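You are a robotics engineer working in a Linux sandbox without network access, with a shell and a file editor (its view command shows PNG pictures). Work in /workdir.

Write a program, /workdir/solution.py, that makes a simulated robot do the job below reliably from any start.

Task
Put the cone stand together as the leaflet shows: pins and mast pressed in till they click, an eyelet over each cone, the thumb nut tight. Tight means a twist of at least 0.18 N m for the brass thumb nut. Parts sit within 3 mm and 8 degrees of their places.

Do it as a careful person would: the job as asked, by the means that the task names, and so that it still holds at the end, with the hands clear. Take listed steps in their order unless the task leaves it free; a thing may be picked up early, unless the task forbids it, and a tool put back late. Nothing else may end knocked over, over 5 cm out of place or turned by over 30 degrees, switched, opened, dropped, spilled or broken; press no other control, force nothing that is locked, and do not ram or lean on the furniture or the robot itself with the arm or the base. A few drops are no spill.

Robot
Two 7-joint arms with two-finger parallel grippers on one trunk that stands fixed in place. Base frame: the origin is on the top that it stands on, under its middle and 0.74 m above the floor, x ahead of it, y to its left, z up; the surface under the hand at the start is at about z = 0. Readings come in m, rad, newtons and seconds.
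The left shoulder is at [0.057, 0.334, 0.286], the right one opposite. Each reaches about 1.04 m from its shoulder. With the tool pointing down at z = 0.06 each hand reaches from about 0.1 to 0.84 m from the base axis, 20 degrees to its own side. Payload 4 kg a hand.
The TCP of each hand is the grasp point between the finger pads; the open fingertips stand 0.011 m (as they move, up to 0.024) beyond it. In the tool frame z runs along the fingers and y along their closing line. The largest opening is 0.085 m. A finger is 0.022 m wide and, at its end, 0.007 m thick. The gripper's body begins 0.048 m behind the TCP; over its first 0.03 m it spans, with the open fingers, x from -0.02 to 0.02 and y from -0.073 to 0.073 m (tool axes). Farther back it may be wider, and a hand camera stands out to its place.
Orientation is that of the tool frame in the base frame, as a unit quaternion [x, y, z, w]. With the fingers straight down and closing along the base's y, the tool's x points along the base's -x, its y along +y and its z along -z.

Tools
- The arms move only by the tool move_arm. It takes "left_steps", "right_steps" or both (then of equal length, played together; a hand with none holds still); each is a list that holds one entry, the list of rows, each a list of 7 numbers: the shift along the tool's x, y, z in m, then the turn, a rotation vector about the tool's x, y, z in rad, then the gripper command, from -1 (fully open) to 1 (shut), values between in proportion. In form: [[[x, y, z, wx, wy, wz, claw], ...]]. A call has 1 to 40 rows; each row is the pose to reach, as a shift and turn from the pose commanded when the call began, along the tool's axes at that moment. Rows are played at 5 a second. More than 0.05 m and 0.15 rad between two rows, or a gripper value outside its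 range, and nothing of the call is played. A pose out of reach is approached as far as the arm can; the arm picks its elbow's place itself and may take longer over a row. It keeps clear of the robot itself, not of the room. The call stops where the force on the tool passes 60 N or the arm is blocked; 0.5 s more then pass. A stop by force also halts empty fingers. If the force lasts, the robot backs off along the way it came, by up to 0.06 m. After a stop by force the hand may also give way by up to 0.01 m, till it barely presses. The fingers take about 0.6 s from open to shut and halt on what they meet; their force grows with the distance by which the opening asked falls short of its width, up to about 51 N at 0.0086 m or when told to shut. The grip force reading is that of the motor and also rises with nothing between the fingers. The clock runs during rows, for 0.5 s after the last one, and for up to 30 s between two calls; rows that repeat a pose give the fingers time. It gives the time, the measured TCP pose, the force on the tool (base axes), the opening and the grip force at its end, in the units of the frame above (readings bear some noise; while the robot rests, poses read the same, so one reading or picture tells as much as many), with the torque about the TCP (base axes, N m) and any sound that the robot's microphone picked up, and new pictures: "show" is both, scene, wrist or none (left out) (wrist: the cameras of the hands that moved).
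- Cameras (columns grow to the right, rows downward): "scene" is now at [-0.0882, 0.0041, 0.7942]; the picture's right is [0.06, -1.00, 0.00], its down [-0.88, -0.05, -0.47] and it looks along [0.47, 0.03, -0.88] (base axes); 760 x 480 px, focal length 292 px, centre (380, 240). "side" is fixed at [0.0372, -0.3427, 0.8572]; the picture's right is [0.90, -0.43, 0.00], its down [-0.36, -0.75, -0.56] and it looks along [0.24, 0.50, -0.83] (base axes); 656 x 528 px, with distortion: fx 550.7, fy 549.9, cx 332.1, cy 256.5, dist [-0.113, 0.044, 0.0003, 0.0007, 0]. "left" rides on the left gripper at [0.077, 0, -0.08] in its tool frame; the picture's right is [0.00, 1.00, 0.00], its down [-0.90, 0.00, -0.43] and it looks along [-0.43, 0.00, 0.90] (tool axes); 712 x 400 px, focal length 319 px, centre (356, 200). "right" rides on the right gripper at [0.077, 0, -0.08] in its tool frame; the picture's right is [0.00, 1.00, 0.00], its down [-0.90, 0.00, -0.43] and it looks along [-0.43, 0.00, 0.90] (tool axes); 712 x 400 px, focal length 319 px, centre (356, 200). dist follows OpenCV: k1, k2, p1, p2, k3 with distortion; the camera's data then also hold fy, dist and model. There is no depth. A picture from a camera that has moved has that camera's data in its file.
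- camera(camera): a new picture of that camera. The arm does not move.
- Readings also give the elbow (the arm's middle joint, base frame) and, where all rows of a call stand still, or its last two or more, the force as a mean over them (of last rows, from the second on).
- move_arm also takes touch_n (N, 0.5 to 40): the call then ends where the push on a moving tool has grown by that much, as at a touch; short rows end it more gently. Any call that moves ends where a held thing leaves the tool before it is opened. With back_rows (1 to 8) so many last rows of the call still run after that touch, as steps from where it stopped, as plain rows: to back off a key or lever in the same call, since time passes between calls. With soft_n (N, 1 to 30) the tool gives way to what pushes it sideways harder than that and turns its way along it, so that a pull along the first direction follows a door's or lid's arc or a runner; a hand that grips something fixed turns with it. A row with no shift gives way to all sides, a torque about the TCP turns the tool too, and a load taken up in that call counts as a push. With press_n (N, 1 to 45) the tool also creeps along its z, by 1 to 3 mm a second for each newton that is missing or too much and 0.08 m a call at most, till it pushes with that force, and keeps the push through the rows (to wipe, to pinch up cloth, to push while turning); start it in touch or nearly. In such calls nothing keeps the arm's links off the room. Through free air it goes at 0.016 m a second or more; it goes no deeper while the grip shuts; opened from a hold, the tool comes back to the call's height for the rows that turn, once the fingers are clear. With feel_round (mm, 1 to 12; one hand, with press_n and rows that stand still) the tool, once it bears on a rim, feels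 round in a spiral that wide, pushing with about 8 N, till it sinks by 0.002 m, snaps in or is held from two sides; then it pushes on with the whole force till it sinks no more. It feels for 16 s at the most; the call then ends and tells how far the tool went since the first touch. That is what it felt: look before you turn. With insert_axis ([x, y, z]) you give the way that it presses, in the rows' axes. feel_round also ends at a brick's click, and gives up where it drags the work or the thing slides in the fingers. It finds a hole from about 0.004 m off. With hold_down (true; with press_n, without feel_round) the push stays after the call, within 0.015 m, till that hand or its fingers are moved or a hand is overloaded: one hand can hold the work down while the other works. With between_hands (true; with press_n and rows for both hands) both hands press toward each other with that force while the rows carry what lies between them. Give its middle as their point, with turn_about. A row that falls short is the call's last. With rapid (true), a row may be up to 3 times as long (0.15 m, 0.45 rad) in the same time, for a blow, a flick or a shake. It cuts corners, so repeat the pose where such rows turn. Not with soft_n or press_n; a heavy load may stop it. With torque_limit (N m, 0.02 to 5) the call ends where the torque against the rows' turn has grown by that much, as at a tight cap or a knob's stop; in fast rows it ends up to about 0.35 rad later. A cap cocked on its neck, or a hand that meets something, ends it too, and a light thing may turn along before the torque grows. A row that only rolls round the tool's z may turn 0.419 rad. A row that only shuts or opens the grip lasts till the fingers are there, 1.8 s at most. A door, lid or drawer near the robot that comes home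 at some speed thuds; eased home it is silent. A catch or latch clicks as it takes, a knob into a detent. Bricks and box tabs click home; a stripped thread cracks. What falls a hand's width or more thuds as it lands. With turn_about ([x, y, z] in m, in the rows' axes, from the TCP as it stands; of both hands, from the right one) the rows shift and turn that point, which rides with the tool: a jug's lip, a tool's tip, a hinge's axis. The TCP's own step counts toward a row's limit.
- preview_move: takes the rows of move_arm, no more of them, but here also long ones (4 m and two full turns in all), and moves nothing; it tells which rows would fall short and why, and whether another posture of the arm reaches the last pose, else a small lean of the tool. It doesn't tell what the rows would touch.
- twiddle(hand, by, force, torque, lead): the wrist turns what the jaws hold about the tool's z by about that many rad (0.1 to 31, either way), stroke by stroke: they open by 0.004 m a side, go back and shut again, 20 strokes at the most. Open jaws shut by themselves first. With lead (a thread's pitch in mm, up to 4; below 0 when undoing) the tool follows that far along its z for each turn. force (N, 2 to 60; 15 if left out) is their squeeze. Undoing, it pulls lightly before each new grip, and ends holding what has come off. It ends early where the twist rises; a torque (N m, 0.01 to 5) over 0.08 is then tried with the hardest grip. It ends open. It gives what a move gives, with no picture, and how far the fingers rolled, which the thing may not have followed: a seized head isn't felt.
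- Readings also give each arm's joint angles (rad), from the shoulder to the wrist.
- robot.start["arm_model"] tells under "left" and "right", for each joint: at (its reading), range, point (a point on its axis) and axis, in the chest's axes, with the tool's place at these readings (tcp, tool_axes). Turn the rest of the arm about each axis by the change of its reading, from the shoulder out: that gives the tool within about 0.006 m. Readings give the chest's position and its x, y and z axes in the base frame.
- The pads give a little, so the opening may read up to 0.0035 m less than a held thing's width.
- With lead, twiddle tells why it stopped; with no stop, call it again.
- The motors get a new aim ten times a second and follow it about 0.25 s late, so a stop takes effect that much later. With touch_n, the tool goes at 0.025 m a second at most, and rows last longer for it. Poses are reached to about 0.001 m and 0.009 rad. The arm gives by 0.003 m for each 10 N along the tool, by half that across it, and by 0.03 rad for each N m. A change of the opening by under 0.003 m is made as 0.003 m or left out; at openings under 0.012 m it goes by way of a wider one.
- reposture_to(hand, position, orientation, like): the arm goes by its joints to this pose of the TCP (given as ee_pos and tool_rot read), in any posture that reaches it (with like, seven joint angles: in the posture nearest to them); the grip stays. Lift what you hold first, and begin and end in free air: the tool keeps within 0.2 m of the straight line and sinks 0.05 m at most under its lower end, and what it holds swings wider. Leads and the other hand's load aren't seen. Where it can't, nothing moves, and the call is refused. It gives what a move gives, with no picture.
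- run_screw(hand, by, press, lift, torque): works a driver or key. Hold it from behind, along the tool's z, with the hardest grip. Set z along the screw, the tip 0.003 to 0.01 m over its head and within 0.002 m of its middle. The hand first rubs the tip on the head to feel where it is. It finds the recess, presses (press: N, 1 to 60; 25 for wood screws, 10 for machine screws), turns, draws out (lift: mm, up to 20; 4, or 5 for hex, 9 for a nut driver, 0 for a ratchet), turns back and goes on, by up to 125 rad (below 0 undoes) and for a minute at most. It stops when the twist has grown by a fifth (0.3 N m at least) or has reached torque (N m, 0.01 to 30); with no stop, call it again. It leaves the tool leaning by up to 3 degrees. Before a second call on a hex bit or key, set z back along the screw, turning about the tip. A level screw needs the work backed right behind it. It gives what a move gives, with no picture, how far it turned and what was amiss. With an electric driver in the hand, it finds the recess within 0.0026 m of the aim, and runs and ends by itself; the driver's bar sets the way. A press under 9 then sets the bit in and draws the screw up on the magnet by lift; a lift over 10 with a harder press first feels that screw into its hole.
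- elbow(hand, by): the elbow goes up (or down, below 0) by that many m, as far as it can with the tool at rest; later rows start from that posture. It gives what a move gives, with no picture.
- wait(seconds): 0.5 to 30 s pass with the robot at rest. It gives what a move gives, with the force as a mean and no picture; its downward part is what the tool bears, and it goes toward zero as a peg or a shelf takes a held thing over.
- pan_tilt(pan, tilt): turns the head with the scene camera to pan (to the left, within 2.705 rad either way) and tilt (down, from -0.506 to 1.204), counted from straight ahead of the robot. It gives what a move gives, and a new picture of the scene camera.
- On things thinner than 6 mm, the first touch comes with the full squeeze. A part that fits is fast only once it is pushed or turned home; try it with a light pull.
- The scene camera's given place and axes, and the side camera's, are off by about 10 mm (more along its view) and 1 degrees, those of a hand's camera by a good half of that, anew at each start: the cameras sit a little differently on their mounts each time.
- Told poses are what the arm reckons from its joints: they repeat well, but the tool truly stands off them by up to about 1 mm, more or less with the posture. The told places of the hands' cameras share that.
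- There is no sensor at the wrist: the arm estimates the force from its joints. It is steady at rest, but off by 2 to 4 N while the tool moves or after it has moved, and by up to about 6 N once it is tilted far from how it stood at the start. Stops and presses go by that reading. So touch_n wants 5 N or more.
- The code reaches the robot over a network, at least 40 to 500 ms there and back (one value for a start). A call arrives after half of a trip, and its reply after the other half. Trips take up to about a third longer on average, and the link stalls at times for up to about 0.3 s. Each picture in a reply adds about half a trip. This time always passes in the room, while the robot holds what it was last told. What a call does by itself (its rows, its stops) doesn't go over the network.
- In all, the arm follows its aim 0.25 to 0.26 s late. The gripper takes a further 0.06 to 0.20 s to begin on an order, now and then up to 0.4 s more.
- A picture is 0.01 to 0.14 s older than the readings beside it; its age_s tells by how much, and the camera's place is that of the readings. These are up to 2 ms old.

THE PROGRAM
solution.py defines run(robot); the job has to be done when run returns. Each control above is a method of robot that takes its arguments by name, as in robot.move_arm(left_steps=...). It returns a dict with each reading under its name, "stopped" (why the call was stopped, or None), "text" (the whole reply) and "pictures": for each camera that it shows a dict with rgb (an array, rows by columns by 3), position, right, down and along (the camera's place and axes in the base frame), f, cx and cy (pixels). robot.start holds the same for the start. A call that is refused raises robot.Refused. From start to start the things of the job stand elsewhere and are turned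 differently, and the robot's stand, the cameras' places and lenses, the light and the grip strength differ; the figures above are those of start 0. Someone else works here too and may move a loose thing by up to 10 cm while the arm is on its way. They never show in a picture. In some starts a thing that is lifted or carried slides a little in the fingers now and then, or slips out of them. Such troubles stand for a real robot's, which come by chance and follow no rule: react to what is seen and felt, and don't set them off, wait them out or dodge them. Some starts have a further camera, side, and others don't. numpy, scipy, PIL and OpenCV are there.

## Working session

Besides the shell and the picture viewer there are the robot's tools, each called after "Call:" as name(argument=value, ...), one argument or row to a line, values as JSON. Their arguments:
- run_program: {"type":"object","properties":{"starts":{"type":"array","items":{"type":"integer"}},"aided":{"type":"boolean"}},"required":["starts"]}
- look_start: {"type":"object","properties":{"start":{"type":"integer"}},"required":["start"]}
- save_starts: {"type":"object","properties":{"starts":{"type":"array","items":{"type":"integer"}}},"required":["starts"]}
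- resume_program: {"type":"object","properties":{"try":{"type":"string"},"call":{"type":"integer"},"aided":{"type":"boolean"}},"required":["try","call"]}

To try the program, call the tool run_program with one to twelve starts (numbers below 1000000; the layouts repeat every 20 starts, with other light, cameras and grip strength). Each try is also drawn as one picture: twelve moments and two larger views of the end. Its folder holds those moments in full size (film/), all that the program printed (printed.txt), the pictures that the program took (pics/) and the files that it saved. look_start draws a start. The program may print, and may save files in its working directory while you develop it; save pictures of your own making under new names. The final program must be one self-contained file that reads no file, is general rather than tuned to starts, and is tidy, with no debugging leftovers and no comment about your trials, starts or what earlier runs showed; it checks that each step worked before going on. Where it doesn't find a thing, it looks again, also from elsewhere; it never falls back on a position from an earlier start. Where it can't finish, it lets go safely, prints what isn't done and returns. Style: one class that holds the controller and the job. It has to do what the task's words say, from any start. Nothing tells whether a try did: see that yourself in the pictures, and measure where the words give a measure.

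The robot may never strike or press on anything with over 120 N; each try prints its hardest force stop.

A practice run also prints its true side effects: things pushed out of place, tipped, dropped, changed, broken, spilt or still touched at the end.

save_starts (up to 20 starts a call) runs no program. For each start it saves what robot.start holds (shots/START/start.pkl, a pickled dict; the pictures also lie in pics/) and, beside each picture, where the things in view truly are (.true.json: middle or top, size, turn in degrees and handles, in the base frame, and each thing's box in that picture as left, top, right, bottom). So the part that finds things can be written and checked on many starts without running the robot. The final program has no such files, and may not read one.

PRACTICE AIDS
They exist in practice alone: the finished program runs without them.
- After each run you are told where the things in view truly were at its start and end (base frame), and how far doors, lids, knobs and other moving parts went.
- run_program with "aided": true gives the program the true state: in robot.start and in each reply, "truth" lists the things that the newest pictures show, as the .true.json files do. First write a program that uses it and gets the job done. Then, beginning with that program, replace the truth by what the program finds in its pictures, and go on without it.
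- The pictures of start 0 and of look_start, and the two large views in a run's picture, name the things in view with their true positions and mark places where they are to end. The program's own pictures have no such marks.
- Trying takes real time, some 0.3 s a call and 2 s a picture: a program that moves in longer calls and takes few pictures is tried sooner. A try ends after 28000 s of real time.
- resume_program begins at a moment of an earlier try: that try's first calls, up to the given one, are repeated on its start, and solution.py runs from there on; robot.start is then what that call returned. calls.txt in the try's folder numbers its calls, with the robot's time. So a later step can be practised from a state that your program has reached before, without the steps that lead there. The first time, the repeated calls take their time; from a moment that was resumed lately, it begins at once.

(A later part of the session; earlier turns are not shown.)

```bash
cd /workdir && ls && wc -l dev/*.py && cat mk.sh lg.sh && cat dev/a_geom.py dev/b_parts.py
```

```text
__pycache__
c1.py
dev
dev_v1
ds.py
ev.py
fake.py
lay.py
lg.sh
lst.py
m1.py
m2.py
m3.py
m4.py
mk.sh
pics
runs
shots
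solution.py
start0
t1.py
t10.py
t11.py
t2.py
t3.py
t4.py
t5.py
t6.py
t7.py
t8.py
t9.py
t_arm.py
truth.py
v
  172 dev/a_geom.py
  113 dev/b_edge.py
   73 dev/b_parts.py
  142 dev/c_arm.py
  188 dev/d_sight.py
  229 dev/e_motion.py
   75 dev/f_look.py
  159 dev/f_see.py
  229 dev/g_job.py
   71 dev/meas.py
   60 dev/stub.py
   59 dev/tail_dev.py
   13 dev/u.py
   48 dev/x0.py
  113 dev/x_assembly.py
 1744 total
#!/bin/bash
# usage: mk.sh stub|dev|final
cd /workdir/dev
case $1 in
stub) cat a_geom.py b_parts.py c_arm.py e_motion.py f_look.py g_job.py stub.py tail_dev.py > ../solution.py;;
dev) cat a_geom.py b_parts.py c_arm.py d_sight.py e_motion.py f_see.py f_look.py g_job.py tail_dev.py > ../solution.py;;
final) cat head.py a_geom.py b_parts.py c_arm.py d_sight.py e_motion.py f_see.py f_look.py g_job.py tail.py > ../solution.py;;
esac
python3 -m py_compile ../solution.py && wc -l ../solution.py
#!/bin/bash
sed -E 's/_run_module_as_main\///; s/_run_code\///; s/ move_arm//; s/ cpu 0\.[0-9]//; s/fit\///; s/\/glide//; s/, /,/g' $1/log.txt
from types import SimpleNamespace as Rec

import cv2
import numpy as np
from scipy.optimize import least_squares
from scipy.spatial.transform import Rotation

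MM = 0.001
UP = np.array([0.0, 0.0, 1.0])


def changed(record, **fields):
    return Rec(**{**vars(record), **fields})


# ---------------------------------------------------------------- poses (4 x 4 matrices)

def frame(place=(0, 0, 0), turn=(0, 0, 0)):
    """Pose from a position and a rotation vector."""
    pose = np.eye(4)
    pose[:3, :3] = cv2.Rodrigues(np.array(turn, float))[0]
    pose[:3, 3] = place
    return pose


def upright(place, yaw=0.0):
    return frame(place, (0, 0, yaw))


def inverse(pose):
    out = np.eye(4)
    out[:3, :3] = pose[:3, :3].T
    out[:3, 3] = -pose[:3, 3] @ pose[:3, :3]
    return out


def carry(pose, points):
    return np.asarray(points) @ pose[:3, :3].T + pose[:3, 3]


def shifted(pose, by):
    """The pose moved along the base's axes."""
    out = pose.copy()
    out[:3, 3] += by
    return out


def turn_of(matrix):
    return Rotation.from_matrix(matrix[:3, :3]).as_rotvec()


def heading(pose):
    return np.arctan2(pose[1, 0] - pose[0, 1], pose[0, 0] + pose[1, 1])


def lean(pose):
    return np.arccos(np.clip(pose[2, 2], -1, 1))


def distance(first, second, level=False):
    """How far apart two poses are; a turn counts as at a lever of 0.08 m."""
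    change = (second[:3, 3] - first[:3, 3])[:2 if level else 3]
    return np.hypot(norm(change), 0.08 * norm(turn_of(inverse(first) @ second)))


def wrap(angle, period=2 * np.pi):
    return (angle + period / 2) % period - period / 2


def unit(vector):
    return vector / np.maximum(np.linalg.norm(vector, axis=-1, keepdims=True), 1e-12)


def norm(vector):
    return np.linalg.norm(vector, axis=-1)


# ---------------------------------------------------------------- shapes (drawn in mm)

def ring(radius, x=0.0, sides=32):
    angle = np.arange(sides) * 2 * np.pi / sides
    return np.c_[x + radius * np.cos(angle), radius * np.sin(angle)]


def oblong(length, width, x=0.0, y=0.0, corner=0.0):
    signs = np.array([(1, 1), (-1, 1), (-1, -1), (1, -1)])
    points = signs * [length / 2 - corner, width / 2 - corner] + [x, y]
    if not corner:
        return points
    angle = (np.arange(4)[:, None] + np.linspace(0, 1, 7)) * np.pi / 2
    return (points[:, None] + corner * np.stack([np.cos(angle), np.sin(angle)], -1)).reshape(-1, 2)


def piece(foot, z0, z1, top=None, trust=(0, 0, 0), step=2.5):
    """A convex solid between two outlines. trust weighs its lower, side and upper edges.

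    An edge sample is: point, direction, the normals of its two faces, weight, is a crease.
    """
    low = np.c_[foot, np.full(len(foot), z0)] * MM
    high = np.c_[foot if top is None else top, np.full(len(foot), z1)] * MM
    walls = unit(np.cross(np.roll(low, -1, 0) - low, high - low))
    normals = np.vstack([walls, UP, -UP])
    planes = np.c_[normals, (normals * np.vstack([low, high[0], low[0]])).sum(1)]
    samples = []
    for i, wall in enumerate(walls):
        j = (i + 1) % len(walls)
        for a, b, other, weight, crease in ((low[i], low[j], -UP, trust[0], True),
                                            (low[i], high[i], walls[i - 1], trust[1], len(walls) == 4),
                                            (high[i], high[j], UP, trust[2], True)):
            count = max(1, round(norm(b - a) / (step * MM))) if weight else 0
            for t in (np.arange(count) + 0.5) / max(count, 1):
                samples.append(np.r_[a + t * (b - a), unit(b - a), wall, other, weight, crease])
    return Rec(planes=planes, corners=np.vstack([low, high]), edges=np.reshape(samples, (-1, 14)))


def mouth(outline, z, trust=1.0, step=1.5):
    """The rim of a hole: edges without a solid."""
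    edges = piece(outline, z - 1, z, trust=(0, 0, trust), step=step).edges
    edges[:, 6:9] = UP
    return Rec(planes=None, corners=None, edges=edges)


def border(length, width, x=0.0):
    """Points round an oblong, more of them on its longer sides."""
    corners = oblong(length, width, x)
    return np.vstack([np.linspace(a, b, max(1, round(16 * norm(b - a) / (2 * length + 2 * width))), endpoint=False)
                      for a, b in zip(corners, np.roll(corners, -1, 0))])


def mark(colour, outline, *heights, shown=True):
    """Points at which a picture shows that colour or, round about a thing, does not."""
    return Rec(colour=colour, shown=shown, points=np.vstack([np.c_[outline, np.full(len(outline), z)] for z in heights]) * MM)


def shape(*pieces, marks=()):
    solids = [p for p in pieces if p.planes is not None]
    corners = np.vstack([p.corners for p in solids])
    middle = (corners.min(0) + corners.max(0)) / 2
    edges = np.vstack([p.edges for p in pieces])
    return Rec(edges=edges, main_edges=edges, solids=solids, corners=corners,
               middle=middle, radius=norm(corners - middle).max(), marks=list(marks))


def moved(body, pose):
    turn, edges = pose[:3, :3].T, body.edges
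    edges = np.c_[carry(pose, edges[:, :3]), (edges[:, 3:12].reshape(-1, 3) @ turn).reshape(-1, 9), edges[:, 12:]]
    solids = [Rec(planes=np.c_[solid.planes[:, :3] @ turn, solid.planes[:, 3] + solid.planes[:, :3] @ turn @ pose[:3, 3]],
                  corners=carry(pose, solid.corners), edges=edges[:0]) for solid in body.solids]
    return shape(Rec(planes=None, edges=edges), *solids,
                 marks=[Rec(colour=m.colour, shown=m.shown, points=carry(pose, m.points)) for m in body.marks])


def joined(carrier, riders):
    """One body of a carrier and the bodies that ride on it; its main edges stay the carrier's."""
    bodies = [carrier, *riders]
    return changed(carrier, edges=np.vstack([body.edges for body in bodies]),
                   solids=[solid for body in bodies for solid in body.solids])


def hidden(points, eye, body, margin=-0.3 * MM):
    """Which points the body hides from the eye; all in the body's frame."""
    out = np.zeros(len(points), bool)
    for solid in body.solids:
        normals, offsets = solid.planes[:, :3], solid.planes[:, 3] + margin
        gap = offsets - normals @ eye
        slope = (points - eye) @ normals.T
        slope[np.abs(slope) < 1e-12] = 1e-12
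        cross = gap / slope
        enter = np.where(slope < 0, cross, 0).max(1)
        leave = np.where(slope > 0, cross, 1).min(1)
        out |= enter < leave
    return out


# ---------------------------------------------------------------- the parts, each with its foot at z = 0

def cone(colour):
    return shape(piece(ring(21.1), 0, 0.4, trust=(0, 0, 1)), piece(ring(20.5), 0.4, 9.6, ring(18)),
                 piece(ring(18.9), 9.6, 57.8, ring(14.55), trust=(1, 1, 0.5)), piece(ring(14.55), 57.8, 61, ring(10.8)),
                 piece(ring(10.8), 61, 66, ring(9.6), trust=(1, 0, 1)), mouth(ring(4.55), 66),
                 marks=[mark(colour, ring(12.5, sides=8), 18, 36), mark("pale", ring(7, sides=6), 65),
                        mark(colour, ring(36, sides=12), 0, shown=False)])


BASE = shape(piece(oblong(170, 110, corner=20), 0, 10, trust=(0.3, 0, 1), step=4),
             piece(oblong(24, 24), 10, 35, trust=(0.2, 0.2, 0.5)), mouth(oblong(12.4, 12.4), 35),
             *[piece(ring(11, x), 10, 22, trust=(0.2, 0.2, 0.2)) for x in (-55, 55)],
             *[mouth(ring(4.1, x, 20), 22) for x in (-55, 55)],
             marks=[mark("white", border(146, 92), 8), mark("white", border(192, 132), 5, shown=False)])
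BLOCK = shape(piece(oblong(160, 60), 0, 32, trust=(0.5, 0.5, 1), step=3),
              marks=[mark("wood", border(148, 48), 6, 29), mark("wood", border(204, 104), 16, shown=False)])
PIN = shape(piece(ring(4, sides=16), 0, 11, trust=(1, 1, 0), step=1.5), piece(ring(19, sides=48), 11, 14, trust=(1, 0, 0.5)),
            piece(ring(3.95, sides=16), 14, 68, trust=(0, 1, 0)),
            piece(ring(3.95, sides=16), 68, 71, ring(1.7, sides=16), trust=(0, 0.5, 0.5)),
            marks=[mark("dark", ring(13, sides=8), 12), mark("dark", ring(0, sides=1), 25, 38, 51, 64),
                   mark("dark", ring(26, sides=12), 12, shown=False)])
MAST = shape(piece(oblong(11.9, 11.9), 0, 170.6, trust=(4, 0.4, 4)),
             piece(oblong(7.2, 7.2), 170.6, 178.8, trust=(0, 1, 2), step=1.5),
             piece(ring(3.1, sides=16), 178.8, 185.2, trust=(0, 1, 0), step=1.5),
             piece(ring(3.1, sides=16), 185.2, 186.2, ring(2, sides=16), trust=(0, 0, 1)))
BAR = shape(piece(oblong(102, 12), 1, 7.8, trust=(0.5, 0, 1)), piece(oblong(19.8, 19.8), 0, 9, trust=(0.5, 0.5, 1)),
            mouth(oblong(8.4, 8.4), 9), *[piece(ring(8.1, x), 0, 9, trust=(0.2, 0.2, 1)) for x in (-55, 55)],
            *[mouth(ring(2.8, x, 16), 8.3) for x in (-55, 55)],
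            marks=[mark("dark", border(80, 3), 5), mark("pale", np.vstack([ring(5, x, 4) for x in (-55, 55)]), 8),
                   mark("dark", border(140, 34), 4, shown=False)])
NUT = shape(piece(ring(7), 0, 7.4), piece(ring(12.6), 7.4, 16, trust=(0.3, 0.5, 0)),
            piece(ring(12.6), 16, 17.3, ring(11.65), trust=(0, 0, 1)), mouth(ring(3.15, sides=16), 17.3),
            marks=[mark("brass", ring(8, sides=8), 14), mark("brass", ring(20, sides=12), 10, shown=False)])
LEAFLET = shape(piece(oblong(420, 193), 0, 265, oblong(420, 1, y=56.5), trust=(0.5, 1, 1), step=10),
                marks=[mark("paper", np.linspace((-195, -88), (195, -88), 10), 14),
                       mark("paper", [(-198, 0), (198, 0), (-198, -20), (198, -20)], 130),
                       mark("table", np.linspace((-200, -112), (200, -112), 10), 0),
                       mark("table", [(x, y) for x in (-232, 232) for y in (-90, -60)], 0)])
# In the leaflet's frame: the wall behind it, and the leaflet with the strip beside it where others stand.
WALL = shape(piece(oblong(4000, 200, y=185), 0, 1500),
             piece(oblong(1440, 200, x=-500), 0, 272, oblong(1440, 50, x=-500, y=75)))
SIDE_WALL = shape(piece(oblong(400, 4000, x=200), 0, 1500))
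TABLE = shape(piece(oblong(4000, 4000), -200, 0))
HEAD_POST = shape(piece(ring(46, sides=12), 0, 90), piece(oblong(190, 52, x=-37), 88, 125),
                  piece(oblong(34, 28, x=-3), 125, 600, oblong(34, 28, x=-113)),
                  piece(oblong(34, 28, x=-113), 600, 760, oblong(34, 28, x=-150)), piece(oblong(140, 180, x=-120), 740, 880))


def loose(body, sides, width, tips, entry, seat, along=0, clicks=False):
    """A part to fit, in mm. sides: how many turns about its axis look alike; width: what the fingers
    close on; tips: the fingertips' height on it; entry and seat: the height of its foot where it
    meets its counterpart and where it ends; along: its place on the base's long axis."""
    return Rec(body=body, sides=sides, width=width * MM, opening=(1.3 * width + 18) * MM, tips=tips * MM,
               entry=entry * MM, seat=upright((along * MM, 0, seat * MM)), clicks=clicks)


ROUND = 24
STEPS = {
    "first pin": loose(PIN, ROUND, width=8, tips=16, entry=23, seat=12, along=-55, clicks=True),
    "second pin": loose(PIN, ROUND, width=8, tips=16, entry=23, seat=12, along=55, clicks=True),
    "red cone": loose(cone("red"), ROUND, width=34, tips=20, entry=83, seat=26, along=-55),
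    "gold cone": loose(cone("gold"), ROUND, width=34, tips=20, entry=83, seat=26, along=55),
    "mast": loose(MAST, 4, width=12, tips=126, entry=35, seat=11, clicks=True),
    "guide bar": loose(BAR, 2, width=20, tips=1.5, entry=197, seat=181.5),
    "thumb nut": loose(NUT, ROUND, width=25, tips=6, entry=197, seat=190.5),
}
PARTS = {"base": Rec(body=BASE, sides=2), "block": Rec(body=BLOCK, sides=1), "leaflet": Rec(body=LEAFLET, sides=1), **STEPS}
IN_BLOCK = {"first pin": upright((-55 * MM, 0, 21 * MM)), "second pin": upright((0, 0, 21 * MM)),
            "mast": upright((55 * MM, 0, 8 * MM))}
SOUGHT = ("base", "leaflet", "block", "red cone", "gold cone", "guide bar", "thumb nut")
```

```bash
cd /workdir && cat dev/c_arm.py dev/d_sight.py
```

```text
# ---------------------------------------------------------------- the arms and the room that they take

HANDS = ("left", "right")
FULL_OPENING = 0.085
UPPER_ARM, FOREARM, WRIST = 0.421, 0.314, 0.309
TOOL_DOWN = np.diag([-1.0, 1.0, -1.0, 1.0])
SWIVELS = np.array([0, 0.4, -0.4, 0.8, -0.8, 1.2, -1.2])
LINK_BALLS, INNER_BALLS = 21, 10
# Where an idle hand may wait, from its shoulder. The right one has the room's corner beside it.
RESTING_PLACES = {"left": [(x, y) for x in (0.02, 0.12, 0.22, 0.3) for y in (0.02, 0.14, 0.25)],
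                  "right": [(x, y) for x in (0.15, 0.22, 0.3) for y in (-0.12, -0.04, 0.04, 0.12)]}


def other_hand(hand):
    return HANDS[hand == "left"]


def clicked(reply):
    heard = [line for line in reply["text"].splitlines() if line.startswith("heard")]
    return any(sound in line for line in heard for sound in ("snap", "click"))


def make_arm(start, hand):
    model, chest, tool = start["arm_model"][hand], np.eye(4), np.eye(4)
    chest[:3, :3], chest[:3, 3] = np.transpose(start["chest axes"]), start["chest position"]
    tool[:3, :3] = Rotation.from_matrix(np.transpose(model["tool_axes"])).as_matrix()
    tool[:3, 3] = model["tcp"]
    return Rec(at=np.array(model["at"]), limits=np.array(model["range"]), tool=chest @ tool,
               points=carry(chest, [*model["point"], model["tcp"]]),
               axes=unit(np.array(model["axis"]) @ chest[:3, :3].T))


def unfold(arm, joints):
    """For postures (n, 7): the joints' points and axes, and the tool's poses."""
    turn = np.tile(np.eye(3), (len(joints), 1, 1))
    points, axes = [np.tile(arm.points[0], (len(joints), 1))], []
    for i, axis in enumerate(arm.axes):
        axes.append(turn @ axis)
        turn = turn @ Rotation.from_rotvec(axis * (joints[:, i:i + 1] - arm.at[i])).as_matrix()
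        points.append(points[-1] + turn @ (arm.points[i + 1] - arm.points[i]))
    tools = np.tile(np.eye(4), (len(joints), 1, 1))
    tools[:, :3, :3], tools[:, :3, 3] = turn @ arm.tool[:3, :3], points[-1]
    return np.stack(points[:7], 1), np.stack(axes, 1), tools


def plain_postures(arm, goals):
    """Rough postures for these tool poses, with the elbow straight above the arm's line."""
    wrist = goals[:, :3, 3] - WRIST * goals[:, :3, 2] - arm.points[1]
    joints = np.zeros((len(goals), 7))
    joints[:, 0] = arm.axes[0, 2] * np.arctan2(wrist[:, 1], wrist[:, 0])
    joints[:, 3] = bend = np.arccos(np.clip(
        (norm(wrist) ** 2 - UPPER_ARM ** 2 - FOREARM ** 2) / (2 * UPPER_ARM * FOREARM), -0.9, 0.98))
    joints[:, 1] = (np.arctan2(norm(wrist[:, :2]), wrist[:, 2])
                    - np.arctan2(FOREARM * np.sin(bend), UPPER_ARM + FOREARM * np.cos(bend)))
    joints[:, 5] = np.pi - joints[:, 1] - bend
    _, axes, tools = unfold(arm, joints)
    now, wanted = tools[:, :3, 0], goals[:, :3, 0]
    joints[:, 6] = np.arctan2((np.cross(now, wanted) * axes[:, 6]).sum(1), (now * wanted).sum(1))
    return joints


def solve(arm, goals, swivel, guess=None):
    """Postures for these tool poses with the third joint at `swivel`, and which of them can be had."""
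    joints = plain_postures(arm, goals) if guess is None else np.tile(guess, (len(goals), 1))
    free = [0, 1, 3, 4, 5, 6]
    for _ in range(16):
        joints[:, 2] += np.clip(swivel - joints[:, 2], -0.15, 0.15)
        points, axes, tools = unfold(arm, joints)
        turn = Rotation.from_matrix(goals[:, :3, :3] @ tools[:, :3, :3].swapaxes(1, 2)).as_rotvec()
        error = np.c_[goals[:, :3, 3] - tools[:, :3, 3], 0.2 * turn]
        slope = np.concatenate([np.cross(axes, tools[:, None, :3, 3] - points), 0.2 * axes], 2)[:, free]
        step = np.linalg.solve(slope @ slope.swapaxes(1, 2) + 1e-4 * np.eye(6), slope @ error[..., None])
        joints[:, free] += np.clip(step[..., 0], -0.4, 0.4)
    joints = wrap(joints)
    spare = np.array([0.05, 0.05, 0.05, 0.025, 0.05, 0.05, 0.15]) if guess is None else 0
    within = (joints > arm.limits[:, 0] + spare) & (joints < arm.limits[:, 1] - spare)
    return joints, within.all(1) & (norm(error) < MM)


def tip_depth(opening):
    """How far the fingertips stand beyond the TCP."""
    return np.sqrt(0.0571 ** 2 - (opening / 2 - 0.005) ** 2) - 0.0323


def balls(low, high, radius):
    """Spheres (x, y, z, radius) that fill a box given in mm."""
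    axes = [np.linspace(a + radius, b - radius, 1 + int(np.ceil((b - a - 2 * radius) / (1.3 * radius) - 0.01)))
            for a, b in zip(low, high)]
    return np.stack(np.meshgrid(*axes, [radius]), -1).reshape(-1, 4) * MM


def hand_balls(opening):
    half, tip = opening / MM / 2, tip_depth(opening) / MM
    finger = np.vstack([balls((-12, half, tip - 40), (12, half + 13, tip), 6.5),
                        balls((-19, half, tip - 66), (19, half + 35, tip - 34), 16)])
    return np.vstack([finger, finger * [1, -1, 1, 1],
                      balls((-20, -66 - half / 5, -105), (20, 66 + half / 5, -48), 20),
                      balls((-40, -40, -180), (40, 40, -70), 40),
                      balls((35, -48, -152), (80, 48, -114), 19),
                      balls((38, -20, -113), (109, 20, -73), 20),
                      balls((-57, -16, -116), (-37, 16, -74), 10)])


def arm_balls(arm, joints, riders):
    """Spheres round the links, from the foot out, and those that ride on the tool: (n, m, 4)."""
    points, _, tools = unfold(arm, joints)
    line = [points[:, 0] * [1, 1, 0.2], points[:, 1], points[:, 3], points[:, 5], points[:, 6]]
    links = np.stack([a + t * (b - a) for a, b, count in zip(line, line[1:], (4, 8, 6, 3))
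                      for t in np.arange(count) / count], 1)
    radii = np.r_[[0.052] * 4, [0.062] * 2, [0.052] * 5, [0.062] * 3, [0.05] * 6, 0.046, riders[:, 3]]
    places = np.concatenate([links, riders[:, :3] @ tools[:, :3, :3].swapaxes(1, 2) + tools[:, None, :3, 3]], 1)
    return np.concatenate([places, np.tile(radii[:, None], (len(joints), 1, 1))], 2)


def gap_to_body(spheres, body, pose, enough=0.08):
    """The least gap between each set of spheres (n, m, 4) and a body."""
    local, radii = carry(inverse(pose), spheres[..., :3]), spheres[..., 3]
    gap = np.full(radii.shape, enough)
    near = norm(local - body.middle) - body.radius - radii < enough
    for solid in body.solids:
        outside = (local[near] @ solid.planes[:, :3].T - solid.planes[:, 3]).max(1, initial=-np.inf)
        gap[near] = np.minimum(gap[near], outside - radii[near])
    return gap.min(1)


def gap_between(first, second):
    """The least gap between sets of spheres (n, m, 4) and (n or 1, k, 4)."""
    a, b = first[..., :3], second[..., :3]
    squares = (a * a).sum(2)[:, :, None] + (b * b).sum(2)[:, None] - 2 * a @ b.swapaxes(1, 2)
    return (np.sqrt(np.maximum(squares, 0)) - first[:, :, None, 3] - second[:, None, :, 3]).min((1, 2))


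def grip_of(kind, tilt=0.0):
    """The tool's pose in the frame of an upright part that it grips, tilted about its closing line."""
    tips = frame((0, 0, kind.tips + 11 * MM * abs(np.sin(tilt))), (0, tilt, 0))
    return tips @ TOOL_DOWN @ frame((0, 0, -tip_depth(kind.width)))


def turns_of(pose, sides):
    return [pose @ upright((0, 0, 0), 2 * np.pi * i / sides) for i in range(sides)]


# ---------------------------------------------------------------- pictures

# Ranges of brightness, redness and yellowness, as logarithms against the green table nearby.
COLOURS = {"table": ((-0.6, 0.25), (-0.05, 0.04), (-0.045, 0.045)), "paper": ((-0.3, 1.2), (0.03, 0.25), (-0.15, 0.1)),
           "white": ((-0.05, 1.2), (0.02, 0.22), (-0.2, 0.04)), "pale": ((-0.15, 1.2), (0.02, 0.35), (-0.2, 0.2)),
           "dark": ((-2.0, -0.12), (-0.06, 0.2), (-0.3, -0.04)), "wood": ((-1.0, 0.5), (0.18, 0.55), (0.08, 0.48)),
           "red": ((-2.0, 0.3), (0.6, 2.0), (-0.35, 0.2)), "gold": ((-1.8, 1.0), (0.12, 0.6), (0.35, 2.5)),
           "glint": ((0.4, 2.0), (0.0, 0.4), (0.03, 2.5))}


def against_table(rgb):
    """Each pixel's brightness, redness and yellowness, less those of the table round it."""
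    red, green, blue = cv2.split(np.log(cv2.GaussianBlur(rgb, (0, 0), 0.7) + 8))
    tone = cv2.merge([0.3 * red + 0.5 * green + 0.2 * blue, red - green, green - blue])
    small = cv2.resize(tone, None, fx=0.125, fy=0.125, interpolation=cv2.INTER_AREA)
    greenness = 0.6 * small[..., 2] - small[..., 1]
    plain = (small[..., 0] > np.percentile(small[..., 0], 75) - 0.9) & (small[..., 2] < np.median(small[..., 2]) + 0.25)
    table = np.median(small[plain & (np.abs(greenness - np.percentile(greenness[plain], 85)) < 0.03)], 0)
    overall = table
    for spread in (10, 5):
        weight = np.clip(1.5 - 0.6 * norm((small - table) / np.float32([0.45, 0.04, 0.045])), 0, 1)
        weight *= np.abs(greenness - 0.6 * overall[2] + overall[1]) < 0.07
        table = ((cv2.GaussianBlur(small * weight[..., None], (0, 0), spread) + 0.02 * table)
                 / (cv2.GaussianBlur(weight, (0, 0), spread)[..., None] + 0.02))
    return tone - cv2.resize(table, tone.shape[1::-1])


def make_view(picture):
    """A picture with its camera. `free` is 1 where nothing of the robot stands before the scene."""
    rgb = np.float32(picture["rgb"])
    told = np.eye(4)
    told[:3, :3] = Rotation.from_matrix(np.column_stack([picture[axis] for axis in ("right", "down", "along")])).as_matrix()
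    told[:3, 3] = picture["position"]
    relative, likeness = against_table(rgb), {}
    for colour, ranges in COLOURS.items():
        low, high = np.float32(ranges).T
        inside = np.minimum(relative - low, high - relative) / np.float32([0.2, 0.05, 0.05])
        likeness[colour] = np.clip(inside + 0.5, 0, 1).prod(2)
    likeness["brass"] = np.maximum(likeness["gold"], likeness["glint"])
    tone = cv2.GaussianBlur(rgb, (0, 0), 0.6) @ np.float32([[0.3, 1.2, 0], [0.5, -1.2, 0.7], [0.2, 0, -0.7]])
    return Rec(tone=tone, likeness=likeness, told=told, pose=told, f=picture["f"], size=np.array(rgb.shape[1::-1]),
               centre=np.array([picture["cx"], picture["cy"]]) - 0.5, free=np.ones(rgb.shape[:2], np.float32))


def project(view, points):
    local = (np.asarray(points) - view.pose[:3, 3]) @ view.pose[:3, :3]
    return view.centre + view.f * local[..., :2] / np.maximum(local[..., 2:], 1e-3)


def sample(image, pixels, outside=0.0):
    spots = np.asarray(pixels, np.float32).clip(-1000, 3000)
    rows = np.resize(spots, (-(-spots.size // 2048), 1024, 2))
    out = cv2.remap(image, rows, None, cv2.INTER_LINEAR, borderMode=cv2.BORDER_CONSTANT, borderValue=outside)
    return out.reshape((-1,) + image.shape[2:])[:spots.size // 2].reshape(spots.shape[:-1] + image.shape[2:])


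def screened(view, solids, margin):
    """The view with these convex sets of points, and so many pixels round them, no longer free."""
    free = view.free.copy()
    for points in solids:
        points = points[(points - view.pose[:3, 3]) @ view.pose[:3, 2] > 0.01]
        if len(points) > 2:
            hull = cv2.convexHull(project(view, points).round().astype(np.int32))
            cv2.fillConvexPoly(free, hull, 0)
            cv2.polylines(free, [hull], True, 0, 2 * margin)
    return changed(view, free=free)


def finger_solids(opening):
    """The corners of the fingers' pads and links, in the tool's frame."""
    outlines = ((12, [(0, 0), (8, 0), (0, -38), (12, -38)]), (17, [(4, -20), (13, -18), (42, -52), (42, -75), (2, -75)]))
    return [np.array([(x * MM, side * (opening / 2 + y * MM), tip_depth(opening) + z * MM) for x in (-wide, wide) for y, z in outline])
            for wide, outline in outlines for side in (1, -1)]


def ball_solids(spheres):
    return list(spheres[:, None, :3] + spheres[:, None, 3:] * unit(np.indices((3, 3, 3)).reshape(3, -1).T - 1.0))


# ---------------------------------------------------------------- finding a body by its colours

def colour_scores(view, body, poses):
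    """How well the body's marks agree with the picture at each of these poses, from 0 to 1."""
    scores = np.ones(len(poses))
    for group in body.marks:
        pixels = project(view, group.points @ poses[:, :3, :3].swapaxes(1, 2) + poses[:, None, :3, 3])
        agrees = sample(view.likeness[group.colour], pixels)
        free = sample(view.free, pixels)
        agrees = free * agrees + 0.4 * (1 - free) if group.shown else 1 - free * agrees - 0.15 * (1 - free)
        scores *= agrees.mean(1) ** (1 if group.shown else 2)
    return scores


def best_poses(view, body, rests, places, count):
    """Of the body in these rest poses with its middle over these places, the poses that its marks favour, well apart."""
    first = body.marks[0]
    middle = first.points.mean(0)
    depth = max(view.pose[2, 3], 0.1)
    size = 2 * int(0.4 * norm(first.points - middle).max() * view.f / depth) + 3
    nearby = cv2.blur(view.likeness[first.colour] * view.free, (size, size))
    places = places[sample(nearby, project(view, places + carry(rests[0], middle) * UP)) > 0.1]
    if len(places) == 0:
        return []
    poses = np.repeat([shifted(rest, carry(rest, middle) * [-1, -1, 0]) for rest in rests], len(places), 0)
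    places = np.tile(places, (len(rests), 1))
    poses[:, :3, 3] += places
    scores = np.concatenate([colour_scores(view, body, some) for some in np.array_split(poses, 1 + len(poses) // 20000)])
    best = []
    while len(best) < count and scores.max() > 0.06:
        best.append(poses[scores.argmax()])
        scores[norm(places - places[scores.argmax()]) < 0.6 * body.radius] = 0
    return best


# ---------------------------------------------------------------- measuring a body by its edges

def match_edges(view, body, pose, reach):
    """For each of the body's edge samples that is in sight, the picture's edge within `reach` pixels across it."""
    eye, edges = carry(inverse(pose), view.pose[:3, 3]), body.main_edges if reach > 3 else body.edges
    first, second = [((eye - edges[:, :3]) * edges[:, i:i + 3]).sum(1) > 0 for i in (6, 9)]
    edges = edges[np.where(edges[:, 13] > 0, first | second, first != second)]
    edges = edges[~hidden(edges[:, :3], eye, body)]
    pixels = project(view, carry(pose, edges[:, :3]))
    seen = (sample(view.free, pixels) > 0.99) & (np.abs(pixels - view.size / 2) < view.size / 2 - reach - 4).all(1)
    share, edges, pixels = seen.mean(), edges[seen], pixels[seen]
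    if len(edges) < 6:
        return None
    along = unit(project(view, carry(pose, edges[:, :3] + 0.2 * MM * edges[:, 3:6])) - pixels)
    across = along[:, ::-1] * [1, -1]
    steps = np.arange(-reach - 1.5, reach + 1.6, 0.5)
    line = pixels[:, None] + steps[:, None] * across[:, None]
    profile = sum(sample(view.tone, line + side * along[:, None]) for side in (-1, 0, 1)) / 3
    slope = norm(profile[:, 4:] - profile[:, :-4])
    before, here, after, steps = slope[:, :-2], slope[:, 1:-1], slope[:, 2:], steps[3:-3]
    contrast = here / (12 + np.maximum(profile[:, 5:-1, 0], profile[:, 1:-5, 0]))
    peaks = (here >= before) & (here > after)
    rows, best = np.arange(len(edges)), (peaks * np.sqrt(contrast) * np.exp(-0.5 * (steps / reach) ** 2)).argmax(1)
    a, b, c = before[rows, best], here[rows, best], after[rows, best]
    offset = steps[best] + np.clip(0.25 * (a - c) / np.minimum(a - 2 * b + c, -1e-6), -0.25, 0.25)
    strength = peaks[rows, best] * np.clip((contrast[rows, best] - 0.03) / 0.09, 0, 1)
    return Rec(points=edges[:, :3], across=across, offset=offset, strength=strength, trust=edges[:, 12], share=share)


def fit_edges(views, body, pose, doubt, mount_doubt, reaches):
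    """Shifts and turns the body, and the camera on its mount, till the body's edges lie on the pictures'.

    The doubts tell how far each may be off: along and about the base's axes, and the camera's own.
    Gives the pose, the mount's change, the share of edges in sight and the share of these that match.
    """
    scale, change, start = np.r_[doubt, mount_doubt], np.zeros(12), pose
    result = Rec(pose=pose, mount=np.eye(4), share=0.0, support=0.0)
    for reach in reaches:
        normal, pull, matched, wanted, shares = np.eye(12), -change, 0.0, 1e-9, [0.0]
        for view in views:
            view = changed(view, pose=view.pose @ result.mount)
            match = match_edges(view, body, result.pose, reach)
            if match is not None:
                points = carry(result.pose, match.points)
                local = (points - view.pose[:3, 3]) @ view.pose[:3, :3]
                by_local = view.f / local[:, 2:] * np.c_[match.across, -(match.across * local[:, :2]).sum(1) / local[:, 2]]
                by_point = by_local @ view.pose[:3, :3].T
                slope = scale * np.c_[by_point, np.cross(points - result.pose[:3, 3], by_point), -by_local, np.cross(by_local, local)]
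                weight = match.trust * match.strength / (1 + (match.offset / max(0.5, reach / 3)) ** 2)
                noise = 0.5 + (reach / 3) ** 2
                normal += slope.T @ (slope * weight[:, None]) / noise
                pull = pull + slope.T @ (weight * match.offset) / noise
                matched += (match.trust * match.strength * np.exp(-0.5 * (match.offset / 0.9) ** 2)).sum()
                wanted += match.trust.sum()
                shares.append(match.share)
        change = change + np.linalg.solve(normal, pull)
        step = scale * change
        pose = frame(turn=step[3:6]) @ start
        pose[:3, 3] = start[:3, 3] + step[:3]
        result = Rec(pose=pose, mount=frame(step[6:9], step[9:]), share=max(shares), support=matched / wanted)
    return result


def fit_on_table(view, body, guess, slack):
    """Fits a body that rests on the table, from a guess that is about `slack` off, and scores the fit."""
    reach = np.clip(view.f * slack / norm(guess[:3, 3] - view.pose[:3, 3]), 2.5, 14)
    fit = fit_edges([view], body, guess, [0.01, 0.01, 0, 0, 0, 0.15], view.doubt,
                    [reach, reach, reach / 2 + 2, 3.5, 3, 2, 1.5, 1.5])
    fit.view = changed(view, pose=view.pose @ fit.mount)
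    fit.colour = colour_scores(fit.view, body, fit.pose[None])[0]
    fit.score = fit.support * fit.colour
    return fit
```

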